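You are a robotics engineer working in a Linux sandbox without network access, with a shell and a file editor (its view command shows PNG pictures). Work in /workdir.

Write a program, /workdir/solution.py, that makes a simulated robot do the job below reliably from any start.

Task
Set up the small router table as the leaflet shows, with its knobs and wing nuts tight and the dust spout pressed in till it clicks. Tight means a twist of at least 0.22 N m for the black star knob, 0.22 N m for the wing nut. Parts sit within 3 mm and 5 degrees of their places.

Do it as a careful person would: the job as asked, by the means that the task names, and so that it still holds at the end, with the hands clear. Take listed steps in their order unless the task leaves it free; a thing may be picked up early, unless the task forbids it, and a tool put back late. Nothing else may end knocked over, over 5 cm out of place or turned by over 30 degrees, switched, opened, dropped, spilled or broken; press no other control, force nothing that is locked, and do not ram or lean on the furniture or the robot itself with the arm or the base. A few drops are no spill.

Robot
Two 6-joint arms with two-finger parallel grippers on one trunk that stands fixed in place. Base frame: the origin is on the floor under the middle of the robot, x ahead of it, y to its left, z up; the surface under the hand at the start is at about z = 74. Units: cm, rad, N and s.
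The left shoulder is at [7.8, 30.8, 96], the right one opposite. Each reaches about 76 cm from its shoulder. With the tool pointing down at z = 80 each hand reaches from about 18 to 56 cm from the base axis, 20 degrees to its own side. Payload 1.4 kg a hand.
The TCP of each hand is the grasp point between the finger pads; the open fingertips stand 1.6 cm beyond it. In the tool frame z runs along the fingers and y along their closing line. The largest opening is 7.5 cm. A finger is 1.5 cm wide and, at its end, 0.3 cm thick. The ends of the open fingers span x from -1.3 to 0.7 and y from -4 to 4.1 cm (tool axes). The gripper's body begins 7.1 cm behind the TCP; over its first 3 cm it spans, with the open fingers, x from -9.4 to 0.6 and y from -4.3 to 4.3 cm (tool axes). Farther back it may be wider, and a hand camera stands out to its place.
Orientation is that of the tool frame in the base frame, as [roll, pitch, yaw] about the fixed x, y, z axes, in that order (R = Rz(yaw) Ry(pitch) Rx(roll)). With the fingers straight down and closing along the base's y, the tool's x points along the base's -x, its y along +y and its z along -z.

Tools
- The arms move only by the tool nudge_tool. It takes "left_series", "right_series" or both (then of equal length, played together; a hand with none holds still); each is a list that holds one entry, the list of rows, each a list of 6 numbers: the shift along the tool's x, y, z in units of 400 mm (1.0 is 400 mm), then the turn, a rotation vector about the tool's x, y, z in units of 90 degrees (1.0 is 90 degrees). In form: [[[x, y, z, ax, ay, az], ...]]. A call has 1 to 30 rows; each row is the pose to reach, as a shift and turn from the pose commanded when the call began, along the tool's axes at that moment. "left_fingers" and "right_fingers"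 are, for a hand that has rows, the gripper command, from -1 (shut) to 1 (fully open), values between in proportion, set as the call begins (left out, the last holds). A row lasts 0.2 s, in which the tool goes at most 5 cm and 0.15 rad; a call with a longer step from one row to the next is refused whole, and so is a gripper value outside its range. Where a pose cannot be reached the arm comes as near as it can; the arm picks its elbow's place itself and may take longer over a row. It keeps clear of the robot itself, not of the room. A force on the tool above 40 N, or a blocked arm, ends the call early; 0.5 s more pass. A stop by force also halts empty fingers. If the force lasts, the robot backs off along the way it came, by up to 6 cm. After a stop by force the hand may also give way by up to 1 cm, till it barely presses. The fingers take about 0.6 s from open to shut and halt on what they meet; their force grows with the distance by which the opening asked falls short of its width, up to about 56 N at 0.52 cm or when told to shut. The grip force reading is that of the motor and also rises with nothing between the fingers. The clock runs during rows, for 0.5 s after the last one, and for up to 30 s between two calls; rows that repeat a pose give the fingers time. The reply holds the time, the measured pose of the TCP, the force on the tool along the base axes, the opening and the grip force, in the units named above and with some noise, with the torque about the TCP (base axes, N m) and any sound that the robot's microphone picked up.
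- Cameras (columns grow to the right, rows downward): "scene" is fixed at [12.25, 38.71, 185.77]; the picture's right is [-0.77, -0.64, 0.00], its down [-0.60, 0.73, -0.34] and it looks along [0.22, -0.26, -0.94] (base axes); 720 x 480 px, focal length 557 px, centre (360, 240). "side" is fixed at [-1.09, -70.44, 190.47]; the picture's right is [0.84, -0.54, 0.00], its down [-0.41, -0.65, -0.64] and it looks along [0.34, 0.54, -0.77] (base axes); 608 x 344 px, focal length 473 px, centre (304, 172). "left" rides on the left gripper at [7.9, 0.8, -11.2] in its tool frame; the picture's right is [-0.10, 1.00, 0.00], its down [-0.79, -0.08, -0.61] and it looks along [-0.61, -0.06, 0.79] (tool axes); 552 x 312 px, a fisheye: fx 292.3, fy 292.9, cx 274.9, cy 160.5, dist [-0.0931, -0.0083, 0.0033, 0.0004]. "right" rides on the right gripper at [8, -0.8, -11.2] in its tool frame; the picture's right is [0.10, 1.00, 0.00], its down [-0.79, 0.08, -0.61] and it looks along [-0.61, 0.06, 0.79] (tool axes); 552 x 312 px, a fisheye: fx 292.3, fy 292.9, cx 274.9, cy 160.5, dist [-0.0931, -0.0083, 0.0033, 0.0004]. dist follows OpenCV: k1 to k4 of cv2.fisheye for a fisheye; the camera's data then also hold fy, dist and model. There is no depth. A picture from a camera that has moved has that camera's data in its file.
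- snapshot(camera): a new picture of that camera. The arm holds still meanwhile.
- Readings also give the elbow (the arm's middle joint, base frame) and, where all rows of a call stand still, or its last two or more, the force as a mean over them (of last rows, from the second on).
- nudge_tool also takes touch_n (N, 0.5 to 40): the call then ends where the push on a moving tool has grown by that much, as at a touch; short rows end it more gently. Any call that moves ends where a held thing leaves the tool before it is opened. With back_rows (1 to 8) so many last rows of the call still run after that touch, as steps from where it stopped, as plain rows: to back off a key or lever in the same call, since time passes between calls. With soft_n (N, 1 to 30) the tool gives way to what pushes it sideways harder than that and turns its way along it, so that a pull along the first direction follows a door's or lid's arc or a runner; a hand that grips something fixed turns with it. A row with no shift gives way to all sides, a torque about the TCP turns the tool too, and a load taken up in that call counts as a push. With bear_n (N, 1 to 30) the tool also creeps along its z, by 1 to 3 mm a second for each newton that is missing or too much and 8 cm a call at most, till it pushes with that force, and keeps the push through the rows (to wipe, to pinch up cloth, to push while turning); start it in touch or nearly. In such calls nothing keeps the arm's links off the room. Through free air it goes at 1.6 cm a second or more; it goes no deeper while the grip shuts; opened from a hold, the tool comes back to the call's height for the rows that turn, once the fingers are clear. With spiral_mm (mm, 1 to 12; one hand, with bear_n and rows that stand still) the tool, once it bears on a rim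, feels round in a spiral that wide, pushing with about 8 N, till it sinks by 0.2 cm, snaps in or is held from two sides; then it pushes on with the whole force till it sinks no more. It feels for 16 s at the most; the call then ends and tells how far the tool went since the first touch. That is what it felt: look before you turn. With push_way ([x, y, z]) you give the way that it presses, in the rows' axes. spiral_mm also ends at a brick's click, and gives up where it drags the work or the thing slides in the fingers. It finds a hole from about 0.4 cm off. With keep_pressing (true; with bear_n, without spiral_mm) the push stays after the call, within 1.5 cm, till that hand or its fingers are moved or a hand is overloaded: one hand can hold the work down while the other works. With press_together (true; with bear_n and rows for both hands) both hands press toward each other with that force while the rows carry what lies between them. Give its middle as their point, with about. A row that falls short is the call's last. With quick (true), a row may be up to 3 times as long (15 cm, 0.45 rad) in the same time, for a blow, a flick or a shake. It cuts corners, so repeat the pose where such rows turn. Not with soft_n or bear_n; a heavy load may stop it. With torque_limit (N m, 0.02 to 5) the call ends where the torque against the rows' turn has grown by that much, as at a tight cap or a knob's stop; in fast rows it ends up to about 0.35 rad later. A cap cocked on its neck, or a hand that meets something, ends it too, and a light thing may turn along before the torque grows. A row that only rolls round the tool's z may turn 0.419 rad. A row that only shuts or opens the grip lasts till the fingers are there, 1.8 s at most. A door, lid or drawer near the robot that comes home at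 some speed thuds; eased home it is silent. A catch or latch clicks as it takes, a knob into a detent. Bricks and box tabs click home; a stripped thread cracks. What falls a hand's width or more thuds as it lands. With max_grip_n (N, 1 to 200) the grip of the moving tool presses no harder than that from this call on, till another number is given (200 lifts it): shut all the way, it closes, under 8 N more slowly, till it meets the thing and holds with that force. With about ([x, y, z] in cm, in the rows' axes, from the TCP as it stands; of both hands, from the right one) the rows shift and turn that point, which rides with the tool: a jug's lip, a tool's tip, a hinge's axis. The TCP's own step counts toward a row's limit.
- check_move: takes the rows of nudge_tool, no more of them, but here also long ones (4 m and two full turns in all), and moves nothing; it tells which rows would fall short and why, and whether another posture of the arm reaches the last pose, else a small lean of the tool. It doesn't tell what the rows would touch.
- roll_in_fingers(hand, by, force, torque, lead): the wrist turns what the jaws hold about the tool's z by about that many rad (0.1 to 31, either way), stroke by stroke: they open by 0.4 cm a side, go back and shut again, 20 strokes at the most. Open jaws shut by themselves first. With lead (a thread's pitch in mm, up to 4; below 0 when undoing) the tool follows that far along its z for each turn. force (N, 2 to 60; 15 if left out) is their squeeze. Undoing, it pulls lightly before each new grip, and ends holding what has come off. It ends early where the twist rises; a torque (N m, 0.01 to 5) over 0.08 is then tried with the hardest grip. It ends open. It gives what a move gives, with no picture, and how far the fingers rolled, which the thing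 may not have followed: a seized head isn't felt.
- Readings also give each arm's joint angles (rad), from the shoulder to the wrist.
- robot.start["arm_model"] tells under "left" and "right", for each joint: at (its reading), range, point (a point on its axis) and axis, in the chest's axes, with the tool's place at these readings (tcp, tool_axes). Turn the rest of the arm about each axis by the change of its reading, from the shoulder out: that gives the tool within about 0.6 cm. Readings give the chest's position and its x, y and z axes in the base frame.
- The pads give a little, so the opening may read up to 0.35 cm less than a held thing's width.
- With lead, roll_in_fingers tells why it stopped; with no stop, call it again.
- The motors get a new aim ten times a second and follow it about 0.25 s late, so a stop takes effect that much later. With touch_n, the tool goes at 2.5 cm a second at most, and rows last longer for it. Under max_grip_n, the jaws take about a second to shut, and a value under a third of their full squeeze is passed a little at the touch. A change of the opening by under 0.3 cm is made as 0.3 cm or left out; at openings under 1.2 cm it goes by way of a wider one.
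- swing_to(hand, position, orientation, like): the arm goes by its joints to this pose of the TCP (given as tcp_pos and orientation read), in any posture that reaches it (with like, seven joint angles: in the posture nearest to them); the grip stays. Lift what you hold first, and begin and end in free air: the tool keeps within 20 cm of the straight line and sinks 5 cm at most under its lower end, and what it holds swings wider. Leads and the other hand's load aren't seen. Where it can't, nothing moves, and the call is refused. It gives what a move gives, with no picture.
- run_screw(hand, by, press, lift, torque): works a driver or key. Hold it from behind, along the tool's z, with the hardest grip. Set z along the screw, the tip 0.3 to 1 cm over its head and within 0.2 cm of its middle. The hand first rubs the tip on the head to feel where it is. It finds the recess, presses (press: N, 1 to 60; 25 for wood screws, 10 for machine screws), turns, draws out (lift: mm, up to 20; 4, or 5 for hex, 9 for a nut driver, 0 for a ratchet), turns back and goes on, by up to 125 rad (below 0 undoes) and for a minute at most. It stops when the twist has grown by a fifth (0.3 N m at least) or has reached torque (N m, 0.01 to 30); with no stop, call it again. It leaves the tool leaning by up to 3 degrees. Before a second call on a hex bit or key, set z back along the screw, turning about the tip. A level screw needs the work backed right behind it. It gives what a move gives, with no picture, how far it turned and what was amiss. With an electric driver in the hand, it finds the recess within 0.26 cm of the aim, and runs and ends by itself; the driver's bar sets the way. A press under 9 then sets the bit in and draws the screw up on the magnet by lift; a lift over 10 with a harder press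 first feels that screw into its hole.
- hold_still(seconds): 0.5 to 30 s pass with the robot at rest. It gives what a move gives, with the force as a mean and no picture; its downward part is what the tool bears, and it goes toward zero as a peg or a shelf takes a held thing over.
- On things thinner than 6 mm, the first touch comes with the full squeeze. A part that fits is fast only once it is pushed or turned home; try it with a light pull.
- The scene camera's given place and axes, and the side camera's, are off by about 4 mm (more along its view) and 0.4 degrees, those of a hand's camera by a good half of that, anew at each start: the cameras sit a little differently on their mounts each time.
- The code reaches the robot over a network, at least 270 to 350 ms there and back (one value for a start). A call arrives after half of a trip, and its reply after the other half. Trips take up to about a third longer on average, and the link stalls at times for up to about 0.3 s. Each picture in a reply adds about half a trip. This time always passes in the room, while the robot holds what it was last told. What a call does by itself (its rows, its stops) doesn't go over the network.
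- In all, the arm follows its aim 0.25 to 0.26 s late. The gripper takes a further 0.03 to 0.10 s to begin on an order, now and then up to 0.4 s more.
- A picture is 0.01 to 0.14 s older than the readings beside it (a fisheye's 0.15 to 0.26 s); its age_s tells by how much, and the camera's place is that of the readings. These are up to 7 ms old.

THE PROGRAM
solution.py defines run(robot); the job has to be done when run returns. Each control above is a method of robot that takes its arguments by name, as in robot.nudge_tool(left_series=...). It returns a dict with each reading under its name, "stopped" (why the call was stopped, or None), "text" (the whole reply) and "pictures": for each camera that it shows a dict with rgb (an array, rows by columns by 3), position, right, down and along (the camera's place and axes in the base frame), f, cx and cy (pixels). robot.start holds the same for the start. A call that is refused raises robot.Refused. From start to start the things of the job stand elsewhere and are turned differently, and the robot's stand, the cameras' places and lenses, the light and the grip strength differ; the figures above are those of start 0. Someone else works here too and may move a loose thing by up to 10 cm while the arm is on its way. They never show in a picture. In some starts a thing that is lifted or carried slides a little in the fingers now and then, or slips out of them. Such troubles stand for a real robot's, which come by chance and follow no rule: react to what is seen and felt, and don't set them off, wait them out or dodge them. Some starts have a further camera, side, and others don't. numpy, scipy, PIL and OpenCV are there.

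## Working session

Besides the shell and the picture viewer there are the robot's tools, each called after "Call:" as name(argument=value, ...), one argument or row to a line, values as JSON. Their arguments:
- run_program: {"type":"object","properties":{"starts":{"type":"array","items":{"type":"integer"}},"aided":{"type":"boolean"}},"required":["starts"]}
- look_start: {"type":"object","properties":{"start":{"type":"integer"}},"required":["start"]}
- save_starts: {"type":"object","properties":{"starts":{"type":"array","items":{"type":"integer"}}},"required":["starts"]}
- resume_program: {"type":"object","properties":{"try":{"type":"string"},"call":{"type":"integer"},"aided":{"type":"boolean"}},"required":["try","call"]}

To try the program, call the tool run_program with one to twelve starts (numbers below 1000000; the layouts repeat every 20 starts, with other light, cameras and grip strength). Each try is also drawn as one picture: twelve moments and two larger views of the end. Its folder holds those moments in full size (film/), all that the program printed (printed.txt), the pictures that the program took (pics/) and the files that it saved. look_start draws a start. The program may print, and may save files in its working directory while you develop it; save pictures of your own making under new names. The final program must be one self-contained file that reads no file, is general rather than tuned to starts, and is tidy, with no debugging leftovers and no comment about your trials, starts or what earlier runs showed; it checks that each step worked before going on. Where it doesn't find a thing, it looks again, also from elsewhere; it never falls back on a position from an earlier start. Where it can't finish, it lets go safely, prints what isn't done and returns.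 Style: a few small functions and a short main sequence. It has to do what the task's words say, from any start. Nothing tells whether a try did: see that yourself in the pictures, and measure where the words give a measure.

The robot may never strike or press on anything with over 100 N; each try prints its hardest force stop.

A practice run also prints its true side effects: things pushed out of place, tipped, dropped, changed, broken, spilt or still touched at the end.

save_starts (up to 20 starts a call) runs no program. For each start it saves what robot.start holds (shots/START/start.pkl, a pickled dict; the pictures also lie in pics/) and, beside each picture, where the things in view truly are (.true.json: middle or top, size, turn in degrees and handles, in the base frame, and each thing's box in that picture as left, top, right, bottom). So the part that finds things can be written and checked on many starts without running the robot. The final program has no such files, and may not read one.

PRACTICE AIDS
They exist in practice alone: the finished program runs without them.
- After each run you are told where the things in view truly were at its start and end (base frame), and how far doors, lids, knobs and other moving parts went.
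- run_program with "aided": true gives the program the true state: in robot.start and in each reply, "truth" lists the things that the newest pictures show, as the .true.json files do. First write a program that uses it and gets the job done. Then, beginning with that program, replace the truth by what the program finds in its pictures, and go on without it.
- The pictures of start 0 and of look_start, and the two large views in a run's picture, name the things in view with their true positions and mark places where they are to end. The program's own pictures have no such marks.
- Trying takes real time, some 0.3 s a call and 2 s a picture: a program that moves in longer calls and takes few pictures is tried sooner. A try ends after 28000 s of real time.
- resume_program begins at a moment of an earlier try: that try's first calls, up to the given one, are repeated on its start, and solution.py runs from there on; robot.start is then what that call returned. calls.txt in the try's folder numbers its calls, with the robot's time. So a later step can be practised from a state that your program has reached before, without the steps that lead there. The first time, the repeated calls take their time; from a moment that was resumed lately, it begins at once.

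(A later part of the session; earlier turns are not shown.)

View /workdir/view/a.png

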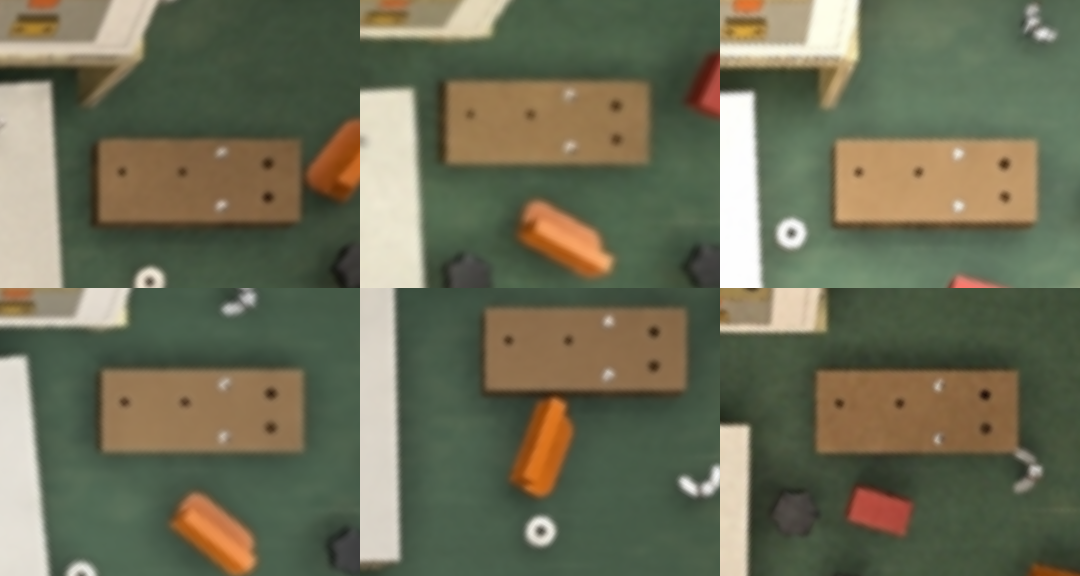

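```bash
cd /workdir; ls; wc -l src/*.py *.py
```

```text
ba.py
body.py
build.py
cam.py
cams6.pkl
colours.pkl
dev_arm.py
dev_head.py
devlib.py
e1.py
e2.py
kin.py
lib.py
main.py
models_dev.py
pics
plot.py
runs
shots
solution.py
src
start0
t1.py
t10.py
t11.py
t12.py
t13.py
t14.py
t15.py
t2.py
t3.py
t4.py
t5.py
t6.py
t7.py
t8.py
t9.py
tablefits.pkl
tablefits2.pkl
v1.py
v2.py
v3.py
v4.py
v5.py
view
views6.pkl
    61 src/a_geo.py
   120 src/b_body.py
   100 src/c_cam.py
    49 src/d_kin.py
   119 src/e_arm.py
   157 src/f_plan.py
   166 src/h_job.py
    60 ba.py
    68 body.py
    16 build.py
    21 cam.py
    56 dev_arm.py
    69 dev_head.py
    32 devlib.py
    13 e1.py
    16 e2.py
    34 kin.py
    29 lib.py
    27 main.py
    50 models_dev.py
    22 plot.py
   862 solution.py
    37 t1.py
     8 t10.py
    17 t11.py
    14 t12.py
    31 t13.py
    16 t14.py
    12 t15.py
    25 t2.py
    30 t3.py
     7 t4.py
    20 t5.py
    34 t6.py
    22 t7.py
    21 t8.py
    12 t9.py
    16 v1.py
    10 v2.py
     8 v3.py
    15 v4.py
     9 v5.py
  2511 total
```

```bash
cd /workdir; cat src/a_geo.py src/b_body.py src/c_cam.py
```

```text
"""Sets up the small router table. Units are cm, rad and N; a pose is a 4 x 4 matrix."""
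import cv2
import numpy as np
from numpy import pi
from numpy.linalg import inv, norm
from scipy.optimize import least_squares
from scipy.spatial import ConvexHull
from scipy.spatial.transform import Rotation

BENCH, TOP = 74.0, 82.2  # heights of the bench and of the router table's top
X, Y, Z = np.eye(3)


# ---------------------------------------------------------------- poses

def shift(x=0, y=0, z=0):
    T = np.tile(np.eye(4), np.broadcast(x, y, z).shape + (1, 1))
    T[..., 0, 3], T[..., 1, 3], T[..., 2, 3] = x, y, z
    return T


def turn(axis, angle=1.0):
    v = np.asarray(angle, float)[..., None] * axis
    T = np.tile(np.eye(4), v.shape[:-1] + (1, 1))
    T[..., :3, :3] = Rotation.from_rotvec(v.reshape(-1, 3)).as_matrix().reshape(v.shape + (3,))
    return T


def pose(position, rotation):
    T = shift(*position)
    T[:3, :3] = rotation.as_matrix()
    return T


def at(T, points):
    return np.asarray(points, float) @ T[..., :3, :3].swapaxes(-1, -2) + (T[..., None, :3, 3] if T.ndim > 2 else T[:3, 3])


def moved(T, step):
    """T shifted by step[:3] and turned about its own origin by step[3:]."""
    return shift(*(T[:3, 3] + step[:3])) @ turn(step[3:]) @ shift(*-T[:3, 3]) @ T


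def between(A, B):
    return np.r_[B[:3, 3] - A[:3, 3], Rotation.from_matrix(B[:3, :3] @ A[:3, :3].T).as_rotvec()]


def unit(v):
    return v / (norm(v, axis=-1, keepdims=True) + 1e-12)


def ring(r, x=0, y=0, n=20):
    a = np.arange(n) * 2 * pi / n
    return np.c_[x + r * np.cos(a), y + r * np.sin(a)]


def oblong(x0, x1, y0, y1):
    return np.array([[x0, y0], [x1, y0], [x1, y1], [x0, y1]], float)


DOWN = turn(Y, pi)


# ---------------------------------------------------------------- shapes

class Body:
    """A shape: its edges (place, tangent, the normals of both faces, rounded or not) and its convex solids."""

    def __init__(self, step):
        self.step, self.edges, self.solids, self.corners = step, np.zeros((0, 13)), [], []

    def edge(self, a, b, n1, n2, T, rounded=False):
        n = max(1, round(norm(b - a) / self.step))
        places = at(T, a + (b - a) * ((np.arange(n) + .5) / n)[:, None])
        rest = np.r_[(np.array([unit(b - a), n1, n2]) @ T[:3, :3].T).ravel(), rounded]
        self.edges = np.vstack([self.edges, np.c_[places, np.tile(rest, (n, 1))]])

    def solid(self, points):
        self.solids.append(np.unique(ConvexHull(points).equations.round(5), axis=0))
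        self.corners.append(np.array(points, float))
        return self

    def prism(self, outline, z0, z1, T=np.eye(4)):
        A = np.c_[outline, np.zeros(len(outline))]
        B = np.roll(A, -1, 0)
        normals = unit(np.cross(B - A, Z))
        for a, b, n, before in zip(A, B, normals, np.roll(normals, 1, 0)):
            self.edge(a + Z * z1, b + Z * z1, Z, n, T)
            self.edge(a + Z * z0, b + Z * z0, -Z, n, T)
            self.edge(a + Z * z0, a + Z * z1, n, before, T, n @ before > .8)
        return self.solid(at(T, np.vstack([A + Z * z0, A + Z * z1])))

    def mark(self, outline, z, facing=Z):
        A = np.c_[outline, np.full(len(outline), z)]
        for a, b in zip(A, np.roll(A, -1, 0)):
            self.edge(a, b, facing, facing, np.eye(4))
        return self

    def joined(self, other, T):
        """This shape together with another one at pose T."""
        both, E = Body(self.step), other.edges
        turned = (E[:, 3:12].reshape(-1, 3) @ T[:3, :3].T).reshape(-1, 9)
        both.edges = np.vstack([self.edges, np.c_[at(T, E[:, :3]), turned, E[:, 12]]])
        both.solids = self.solids + [planes @ inv(T) for planes in other.solids]
        both.corners = self.corners + [at(T, corners) for corners in other.corners]
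        return both

    def gaps(self, points, radii):
        """How far these balls are from the shape, up to 4 cm."""
        gaps = np.full(len(points), 4.)
        for planes, corners in zip(self.solids, self.corners):
            near = np.flatnonzero(norm(points - corners.mean(0), axis=1) < norm(np.ptp(corners, axis=0)) / 2 + radii + 4)
            gaps[near] = np.minimum(gaps[near], (points[near] @ planes[:, :3].T + planes[:, 3]).max(1) - radii[near])
        return gaps

    def hides(self, eye, points, slack):
        """Which points lie in or behind the shape, shrunk by slack, as seen from eye."""
        hidden = np.zeros(len(points), bool)
        for planes in self.solids:
            rate = (points - eye) @ planes[:, :3].T + 1e-9
            t = -(planes[:, :3] @ eye + planes[:, 3] + slack) / rate
            hidden |= np.where(rate < 0, t, 0).max(1) < np.where(rate > 0, t, 1).min(1).clip(None, 1)
        return hidden


def table_shape():
    body = Body(.5).mark(oblong(-16, 16, -11, 11), 0).mark(ring(2.57, 0, .4, 40), 0).mark(ring(1.25, 0, .4), 0)
    body.solid([(x, y, z) for x in (-16, 16) for y in (-11, 11) for z in (-8.2, 0)])
    for side in (-1, 1):
        body.mark(ring(.38, -12.5, -3.2 + 1.4 * side, 12), 0)
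        body.prism(ring(.4, 11 * side, 7.15, 12), 0, 2.6).prism(ring(.27, 3.5 * side, -7.68, 12), 0, 3)
    return body


def fence_shape():
    body = Body(.5).prism(oblong(-15, 15, -3.3, 4.7), 0, 1.2).prism(oblong(-15, 15, -4.7, -3.3), 0, 4.8)
    body.prism(oblong(-3, 3, -3.3, 2.7), 1.2, 3.6).mark(ring(1.48, 0, -.1), 3.6)
    for side in (-1, 1):
        body.mark(ring(.4, 11 * side, 1.9, 12), 1.2).mark(ring(.28, 2.5 * side, -4, 12), 4.8)
    return body


def board_shape(outline, y):
    return Body(.4).prism(np.array(outline), 0, 1.2).mark(ring(.34, -3.5, y, 12), 1.2).mark(ring(.34, 3.5, y, 12), 1.2)


def knob_shape():
    body = Body(.3).prism(ring(1, n=36) * (1.92 - .18 * np.cos(np.arange(36) * pi / 3))[:, None], 1.3, 2.3)
    body.solids[0][:, 3] += .2  # the hull would hide the hollows between the lobes
    return body.prism(ring(.95), 0, 1.3)


def nut_shape():
    wing = np.array([[.6, .2], [1.25, .53], [1.8, 1.4], [1.8, 1.9], [1.33, 2.17], [.6, 1]])
    body = Body(.2).prism(ring(.62, n=12), 0, .95)
    return body.prism(wing, -.08, .08, turn(X, pi / 2)).prism(wing, -.08, .08, turn(Z, pi) @ turn(X, pi / 2))


def guard_shape():
    shield = np.vstack([[[3.5, .6], [-3.5, .6]], ring(1.3, -2.2, -.7, 16)[8:13], np.roll(ring(1.3, 2.2, -.7, 16), -1, 0)[11:]])
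    body = Body(.3).prism(oblong(-3.5, 3.5, .6, 2), 1.2, 3.6).prism(shield, 1.25, 1.5)
    return body.prism(ring(.24, -2.5, 1.3, 12), 0, 1.2).prism(ring(.24, 2.5, 1.3, 12), 0, 1.2)


def block_shape():
    body = Body(.3).prism(oblong(-1.4, 1.4, -2.4, 2.4), 1.2, 3.6)
    return body.prism(ring(.32, 0, -1.4, 12), 0, 1.2).prism(ring(.32, 0, 1.4, 12), 0, 1.2)


def leaflet_shape():
    profile = np.array([[-10.2, 0], [10, 0], [5.8, 35.8], [5, 35.8], [-10.2, 9.5]])
    return Body(1).prism(profile, -22.3, 22.3, turn(Z, pi / 2) @ turn(X, pi / 2))


SHAPES = dict(
    leaflet=leaflet_shape(), trunk=Body(9).prism(oblong(-20, 14, -48, 48), 60, 92),
    table=table_shape(), fence=fence_shape(), knob=knob_shape(), nut=nut_shape(), guard=guard_shape(), block=block_shape(),
    riser=board_shape(oblong(-5.5, 5.5, -1.8, 1.8), 0),
    featherboard=board_shape([[-5.5, -2.8], [5.5, -2.8], [5.5, .4], [4.2, 2.8], [-5.2, 2.8], [-4, .4], [-5.5, .4]], -1.2),
    washer=Body(.3).prism(ring(1.19), 0, .8).mark(ring(.43, n=12), .8),
    spout=Body(.3).prism(ring(1.45), 0, 1.2).prism(ring(2), 1.2, 1.6).prism(ring(1.7), 1.6, 5.2))


# ---------------------------------------------------------------- pictures

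class View:
    """A picture, its lens and the camera's pose T (right, down, along)."""

    def __init__(self, picture):
        axes = np.array([picture['right'], picture['down'], picture['along']]).T
        self.T = pose(picture['position'], Rotation.from_matrix(axes))
        self.f = np.array([picture['f'], picture.get('fy', picture['f'])])
        self.c, self.k = np.array([picture['cx'], picture['cy']]), picture.get('dist')
        self.rgb = cv2.GaussianBlur(picture['rgb'].astype('f4'), (0, 0), .7)
        v, u = np.indices(self.rgb.shape[:2])
        self.free = (np.hypot(u - self.c[0], v - self.c[1]) < .92 * self.f[0]) | (self.k is None)

    def bend(self, a):
        return a * np.polyval([*self.k[::-1], 1], a * a)

    def pixel(self, points):
        v = (points - self.T[:3, 3]) @ self.T[:3, :3]
        r = norm(v[..., :2], axis=-1, keepdims=True) + 1e-9
        a = np.arctan2(r, v[..., 2:]).clip(0, 1.5)
        return v[..., :2] / r * (np.tan(a) if self.k is None else self.bend(a)) * self.f + self.c

    def shows(self, points):
        return sample(self.free.astype('u1'), self.pixel(points), cv2.INTER_NEAREST) > 0

    def edges(self, body, T, others):
        """The body's edges that can be seen here, past the other (body, pose) pairs."""
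        eye, E = at(inv(T), self.T[:3, 3]), body.edges
        sight = unit(eye - E[:, :3])
        low, high = np.sort([(E[:, 6:9] * sight).sum(1), (E[:, 9:12] * sight).sum(1)], 0)
        E = E[np.where(E[:, 12], (low < 0) & (high > 0), (high > .12) & ((low < 0) | (low > .12)))]
        E = E[self.shows(at(T, E[:, :3])) & ~body.hides(eye, E[:, :3], .04)]
        for other, U in others:
            E = E[~other.hides(at(inv(U), self.T[:3, 3]), at(inv(U) @ T, E[:, :3]), -.12)]
        return E

    def across(self, E, T):
        """The edges' places, their pixels and the directions across them in the picture."""
        points = at(T, E[:, :3])
        uv = self.pixel(points)
        along = self.pixel(points + .01 * E[:, 3:6] @ T[:3, :3].T) - uv
        return points, uv, unit(along[:, ::-1] * [1, -1])


def sample(image, uv, how=cv2.INTER_LINEAR):
    flat = uv.reshape(-1, 2).astype('f4')
    padded = np.resize(flat, (len(flat) // 999 + 1, 999, 2))
    out = cv2.remap(image, padded, None, how).reshape(-1, *image.shape[2:])
    return out[:len(flat)].reshape(uv.shape[:-1] + image.shape[2:])


def edge_offsets(view, uv, across, reach):
    """How many pixels across each predicted edge the nearest real one lies, and how clear that is."""
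    t = np.arange(-round(5 * reach) - 3, round(5 * reach) + 4) / 2
    line = sample(view.rgb, uv[:, None] + t[:, None] * across[:, None])
    slope = norm(line[:, 2:] - line[:, :-2], axis=2)
    a, b, c, t = slope[:, :-2], slope[:, 1:-1], slope[:, 2:], t[2:-2]
    peak = np.arange(len(uv)), (np.sqrt(b) * (b >= a) * (b > c) * np.exp(-.5 * (t / reach) ** 2)).argmax(1)
    a, b, c = a[peak], b[peak], c[peak]
    fraction = ((a - c) / np.minimum(a - 2 * b + c, -1e-6)).clip(-1, 1) / 4
    return t[peak[1]] + fraction, (b / 12 - .35).clip(0, 1) * (b >= a) * (b > c)


def refine(view, body, T, trust, others=(), prior=None, reaches=(4, 3, 2, 1.5, 1, 1)):
    """Fits the body's edges to the picture. Gives the pose, the share of edges met and the fit's information."""
    prior = T if prior is None else prior
    for reach in reaches:
        E = view.edges(body, T, others)
        if len(E) < 8:
            return T, 0, trust
        points, uv, across = view.across(E, T)
        offset, clear = edge_offsets(view, uv, across, reach)
        A = np.stack([((view.pixel(points + .01 * e) - uv) * across).sum(1) / .01 for e in (X, Y, Z)], 1)
        A, step = np.c_[A, np.cross(points - T[:3, 3], A)], np.zeros(6)
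        for _ in range(4):
            weighted = A.T * clear / (1 + (2 * (offset - A @ step) / reach) ** 2) ** 2
            step = np.linalg.solve(weighted @ A + trust, weighted @ offset - trust @ between(prior, T))
        T = moved(T, step)
    return T, (clear * (abs(offset - A @ step) < .8)).mean(), weighted @ A + trust


def within(*spread):
    """The information of a pose that is known to within these shifts and turns."""
    return np.diag(1 / np.square(spread))


def jiggle(view, body, T, spread, others=()):
    """The pose near T whose edges meet most contrast; the turns are about the camera."""
    soft, rng, eye = cv2.GaussianBlur(view.rgb, (0, 0), 2), np.random.default_rng(0), view.T[:3, 3]
    E = view.edges(body, T, others)
    across = view.across(E, T)[2]
    for scale in (1, .5, .25):
        steps = rng.normal(size=(800, 6)) * spread * scale * (np.arange(800) > 0)[:, None]
        poses = shift(*(eye + steps[:, :3]).T) @ turn(steps[:, 3:]) @ shift(*-eye) @ T
        uv = view.pixel(at(poses, E[:, :3]))
        T = poses[np.minimum(norm(sample(soft, uv + 2 * across) - sample(soft, uv - 2 * across), axis=2), 80).sum(1).argmax()]
    return T
```

```bash
cd /workdir; cat src/d_kin.py src/e_arm.py
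```

```text
# ---------------------------------------------------------------- the arms

UPPER, FORE, KINK, WRIST = 26.4, 25.22, .2404, 7.39
TOOL = shift(4.4, 0, 16.63)
LOW, HIGH = np.array([-2.5, -1.5, .25, -1.53, -1.53, -2.05]), np.array([2.5, 2.05, 3.05, 1.53, 1.53, 2.05])
PLAY = np.array([1.5, 1.5, .7, 2, 2.2, 1.2]) / 1000


def links(q):
    """The frames of the shoulder, the elbow, the wrist and the hand, from the arm's foot."""
    q = np.moveaxis(q, -1, 0)
    shoulder = turn(Z, q[0]) @ shift(2, 0, 0) @ turn(Y, q[1])
    elbow = shoulder @ shift(z=UPPER) @ turn(Y, q[2] - KINK)
    wrist = elbow @ shift(z=FORE) @ turn(Y, q[3] + KINK)
    return shoulder, elbow, wrist, wrist @ shift(z=WRIST) @ turn(X, q[4]) @ turn(Z, q[5]) @ TOOL


def joints(T):
    """The joint angles that put the hand at T; beyond its reach the elbow's angle falls below KINK."""
    x, y, z = np.moveaxis((T @ inv(TOOL))[..., :3, 3], -1, 0)
    R = np.moveaxis(turn(Z, -np.arctan2(y, x)) @ T, (-2, -1), (0, 1))
    pitch = np.arctan2(R[0, 2], R[2, 2]) % (2 * pi)
    r, z = np.hypot(x, y) - 2 - WRIST * np.sin(pitch), z - WRIST * np.cos(pitch)
    cos = (r * r + z * z - UPPER ** 2 - FORE ** 2) / (2 * UPPER * FORE)
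    bend = np.arccos(cos.clip(-1, 1))
    shoulder = np.arctan2(r, z) - np.arctan2(FORE * np.sin(bend), UPPER + FORE * np.cos(bend))
    elbow = bend + KINK - (cos - 1).clip(0)
    return np.stack([np.arctan2(y, x), shoulder, elbow, pitch - shoulder - elbow,
                     -np.arcsin(R[1, 2].clip(-1, 1)), np.arctan2(R[1, 0], R[1, 1])], -1)


def gripper(width):
    """The fingers at this opening and the gripper's body, in the hand's frame."""
    sections = [(1.6, -1.2, .3), (-1, -2.3, .7), (-5, -6, 2.3), (-7.1, -9.4, 2.3)]  # z, back edge, thickness
    body = Body(1).solid([(x, y, z) for x in (-9.4, .9) for y in (-4.3, 4.3) for z in (-7.1, -10)])
    for side in (-1, 1):
        for pair in zip(sections, sections[1:]):
            body.solid([(x, side * (width / 2 + y), z) for z, back, thick in pair for x in (back, .75) for y in (0, thick)])
    return body


def gripper_balls(width):
    """Balls (x, y, z, radius) that fill the fingers, the gripper's body, its camera and the wrist."""
    rows = [(1.45, -1.2, .15), (.6, -1.6, .22), (-.7, -2.2, .35), (-2.2, -3.5, .6), (-4, -5.4, .95), (-6, -8.6, 1.15)]
    fingers = [(x, side * (width / 2 + r), z, r) for z, back, r in rows for x in np.linspace(back + r, .7 - r, 3) for side in (-1, 1)]
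    body = [(x, y, -9, 2.2) for x in (-7.8, -4.4, -1) for y in (-2.7, 0, 2.7)]
    return np.array(fingers + body + [(-4.4, 0, -13, 4.2), (-4.4, 0, -19, 4.2), (3.5, 0, -14, 2), (8, 0, -11.5, 1.7)])


class Trouble(Exception):
    """Something that keeps a step from being done as planned."""


class Arm:
    """An arm and what is known of its errors: six joint offsets, the foot's shift and tilt, the camera's mount."""
    STIFFNESS = np.array([80, 80, 80, 10, 10, 10]) * 100  # N cm per rad

    def __init__(self, robot, name):
        self.robot, self.name, start = robot, name, robot.start
        self.foot = shift(*np.add(start['chest position'], [*start['arm_model'][name]['point'][0][:2], 0]))
        self.error = np.r_[.005, .01, .005, np.zeros(7), -.012, np.zeros(7)]
        self.known = within(.012, .01, .015, .05, .035, .04, 1.5, .8, .35, .004, .007, .001, *[.25] * 3, *[.004] * 3)
        self.read(start)
        self.mount = inv(self.foot @ links(self.q)[3]) @ View(start['pictures'][name]).T
        self.aim, self.load, self.held = self.q, np.zeros(6), None

    def read(self, reply):
        T = pose(reply[self.name + '_tcp_pos'], Rotation.from_euler('xyz', reply[self.name + '_orientation']))
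        self.q, self.width, self.reply = joints(inv(self.foot) @ T), reply[self.name + '_width'], reply

    def angles(self):
        return self.q - PLAY * np.tanh((self.aim - self.q) / .004)

    def base(self):
        return moved(self.foot, self.error[6:12])

    def hand(self):
        """Where the hand truly is."""
        return self.base() @ links(self.angles() + self.error[:6])[3]

    def camera(self):
        return self.hand() @ moved(self.mount, self.error[12:])

    def solve(self, T):
        return joints(inv(self.base()) @ T) - self.error[:6]

    def look(self):
        """A picture from the hand's camera, with its true pose and with the gripper masked out."""
        view = View(self.robot.snapshot(camera=self.name)['pictures'][self.name])
        view.T, mask = self.camera(), np.zeros(view.free.shape, 'u1')
        for corners in gripper(self.width).corners:
            outline = np.linspace(corners[:, None], corners, 5).reshape(-1, 3)
            cv2.fillConvexPoly(mask, cv2.convexHull(view.pixel(at(self.hand(), outline)).astype('i4')), 1)
        mask[-75:, 150:-130] = 1
        view.free &= cv2.dilate(mask, np.ones((7, 7))) == 0
        return view

    def learn(self, view, seen, trust, T, doubt):
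        """Updates the errors from a thing that the view puts at seen, and that is at T within doubt."""
        weight = np.linalg.cholesky(inv(inv(trust) / 4 + inv(within(*np.hypot(doubt, [.08] * 3 + [.003] * 3))))).T
        before, prior, sight = self.error, np.linalg.cholesky(self.known).T, inv(view.T) @ seen

        def misses(error):
            self.error = error
            return np.r_[prior @ (error - before), weight @ between(T, self.camera() @ sight)]
        fit = least_squares(misses, before, x_scale=np.diag(self.known) ** -.5)
        log('learn', self.name, round(fit.cost, 1), between(T, seen) * [10, 10, 10, 1e3, 1e3, 1e3])  #dev
        self.error, self.known = (fit.x, fit.jac.T @ fit.jac) if fit.cost < 20 else (before, self.known)
        view.T = self.camera()
        return view.T @ sight

    def settle(self):
        """Makes the measured pose the commanded one."""
        T, self.aim = self.foot @ links(self.q)[3], self.q
        self.read(self.robot.swing_to(hand=self.name, position=T[:3, 3].tolist(),
                                      orientation=Rotation.from_matrix(T[:3, :3]).as_euler('xyz').tolist()))

    def send(self, aims, opening=None, **options):
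        """Commands these joint angles, a row each."""
        aims = np.vstack([self.aim, np.clip(aims, LOW, HIGH)])
        hands = links(aims)[3]
        counts = [int(max(norm(d[:3]) / 4.6, norm(d[3:]) / .135)) + 1 for d in map(between, hands, hands[1:])]
        aims = np.vstack([np.linspace(a, b, n + 1)[1:] for a, b, n in zip(aims, aims[1:], counts)])
        if opening is not None:
            options[self.name + '_fingers'] = min(opening / 3.75 - 1, 1)
        for part in np.array_split(aims, (len(aims) + 29) // 30):
            rows = [(between(np.eye(4), T) / np.repeat([40, pi / 2], 3)).tolist() for T in inv(links(self.aim)[3]) @ links(part)[3]]
            self.read(self.robot.nudge_tool(**{self.name + '_series': [rows]}, **options))
            self.aim, reply = part[-1], self.reply
            record(self)  #dev
            if reply['stopped'] or any('out of reach' in key for key in reply):
                log('STOP', {k: v for k, v in reply.items() if k != 'text' and isinstance(v, str)}, rd(self))  #dev
                self.settle()
                raise Trouble(f'the {self.name} arm was stopped')

    def jacobian(self, q):
        hands = links(q + np.vstack([np.zeros(6), 1e-5 * np.eye(6)]))[3]
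        return np.array([between(hands[0], T) for T in hands[1:]]).T / 1e-5

    def follow(self, path, push=0, rest=1, **options):
        """Takes the joints along a path, leading them by their friction and by their give under a load."""
        last, way, aims = self.angles(), np.zeros(6), []
        for q in path:
            moving = abs(q - last) > .001
            way, last = np.where(moving, np.sign(q - last), way), np.where(moving, q, last)
            out = links(q)[2][:2, 3] @ [np.cos(q[0]), np.sin(q[0])] - 24
            up, down = np.array([[6, 17 + .5 * out, 15, 24, 16, 16], [6, 22 + .8 * out, 21, 23, 16, 16]]) / 1000 + PLAY
            give = (self.load + push) @ self.jacobian(q) / self.STIFFNESS
            aims.append(q + (up - down) / 2 + way * (up + down) / 2 + give)
        self.send(aims + aims[-1:] * rest, **options)
        log('   follow', self.name, len(path), 'miss', between(self.base() @ links(path[-1] + self.error[:6])[3], self.hand()) * [10, 10, 10, 1e3, 1e3, 1e3])  #dev

    def line(self, T, speed=3, **options):
        """Moves the hand straight to T, at about so many cm a row."""
        start = self.hand()
        step = between(start, T)
        shares = eased(max(norm(step[:3]), 30 * norm(step[3:])) / speed)
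        self.follow(self.solve(np.array([moved(start, step * share) for share in shares])), **options)

    def grip(self, opening, force=200):
        self.send([self.aim] * 2, opening, max_grip_n=force)


def eased(rows):
    t = np.linspace(0, 1, int(1.5 * rows) + 3)[1:]
    return t * t * (3 - 2 * t)
```

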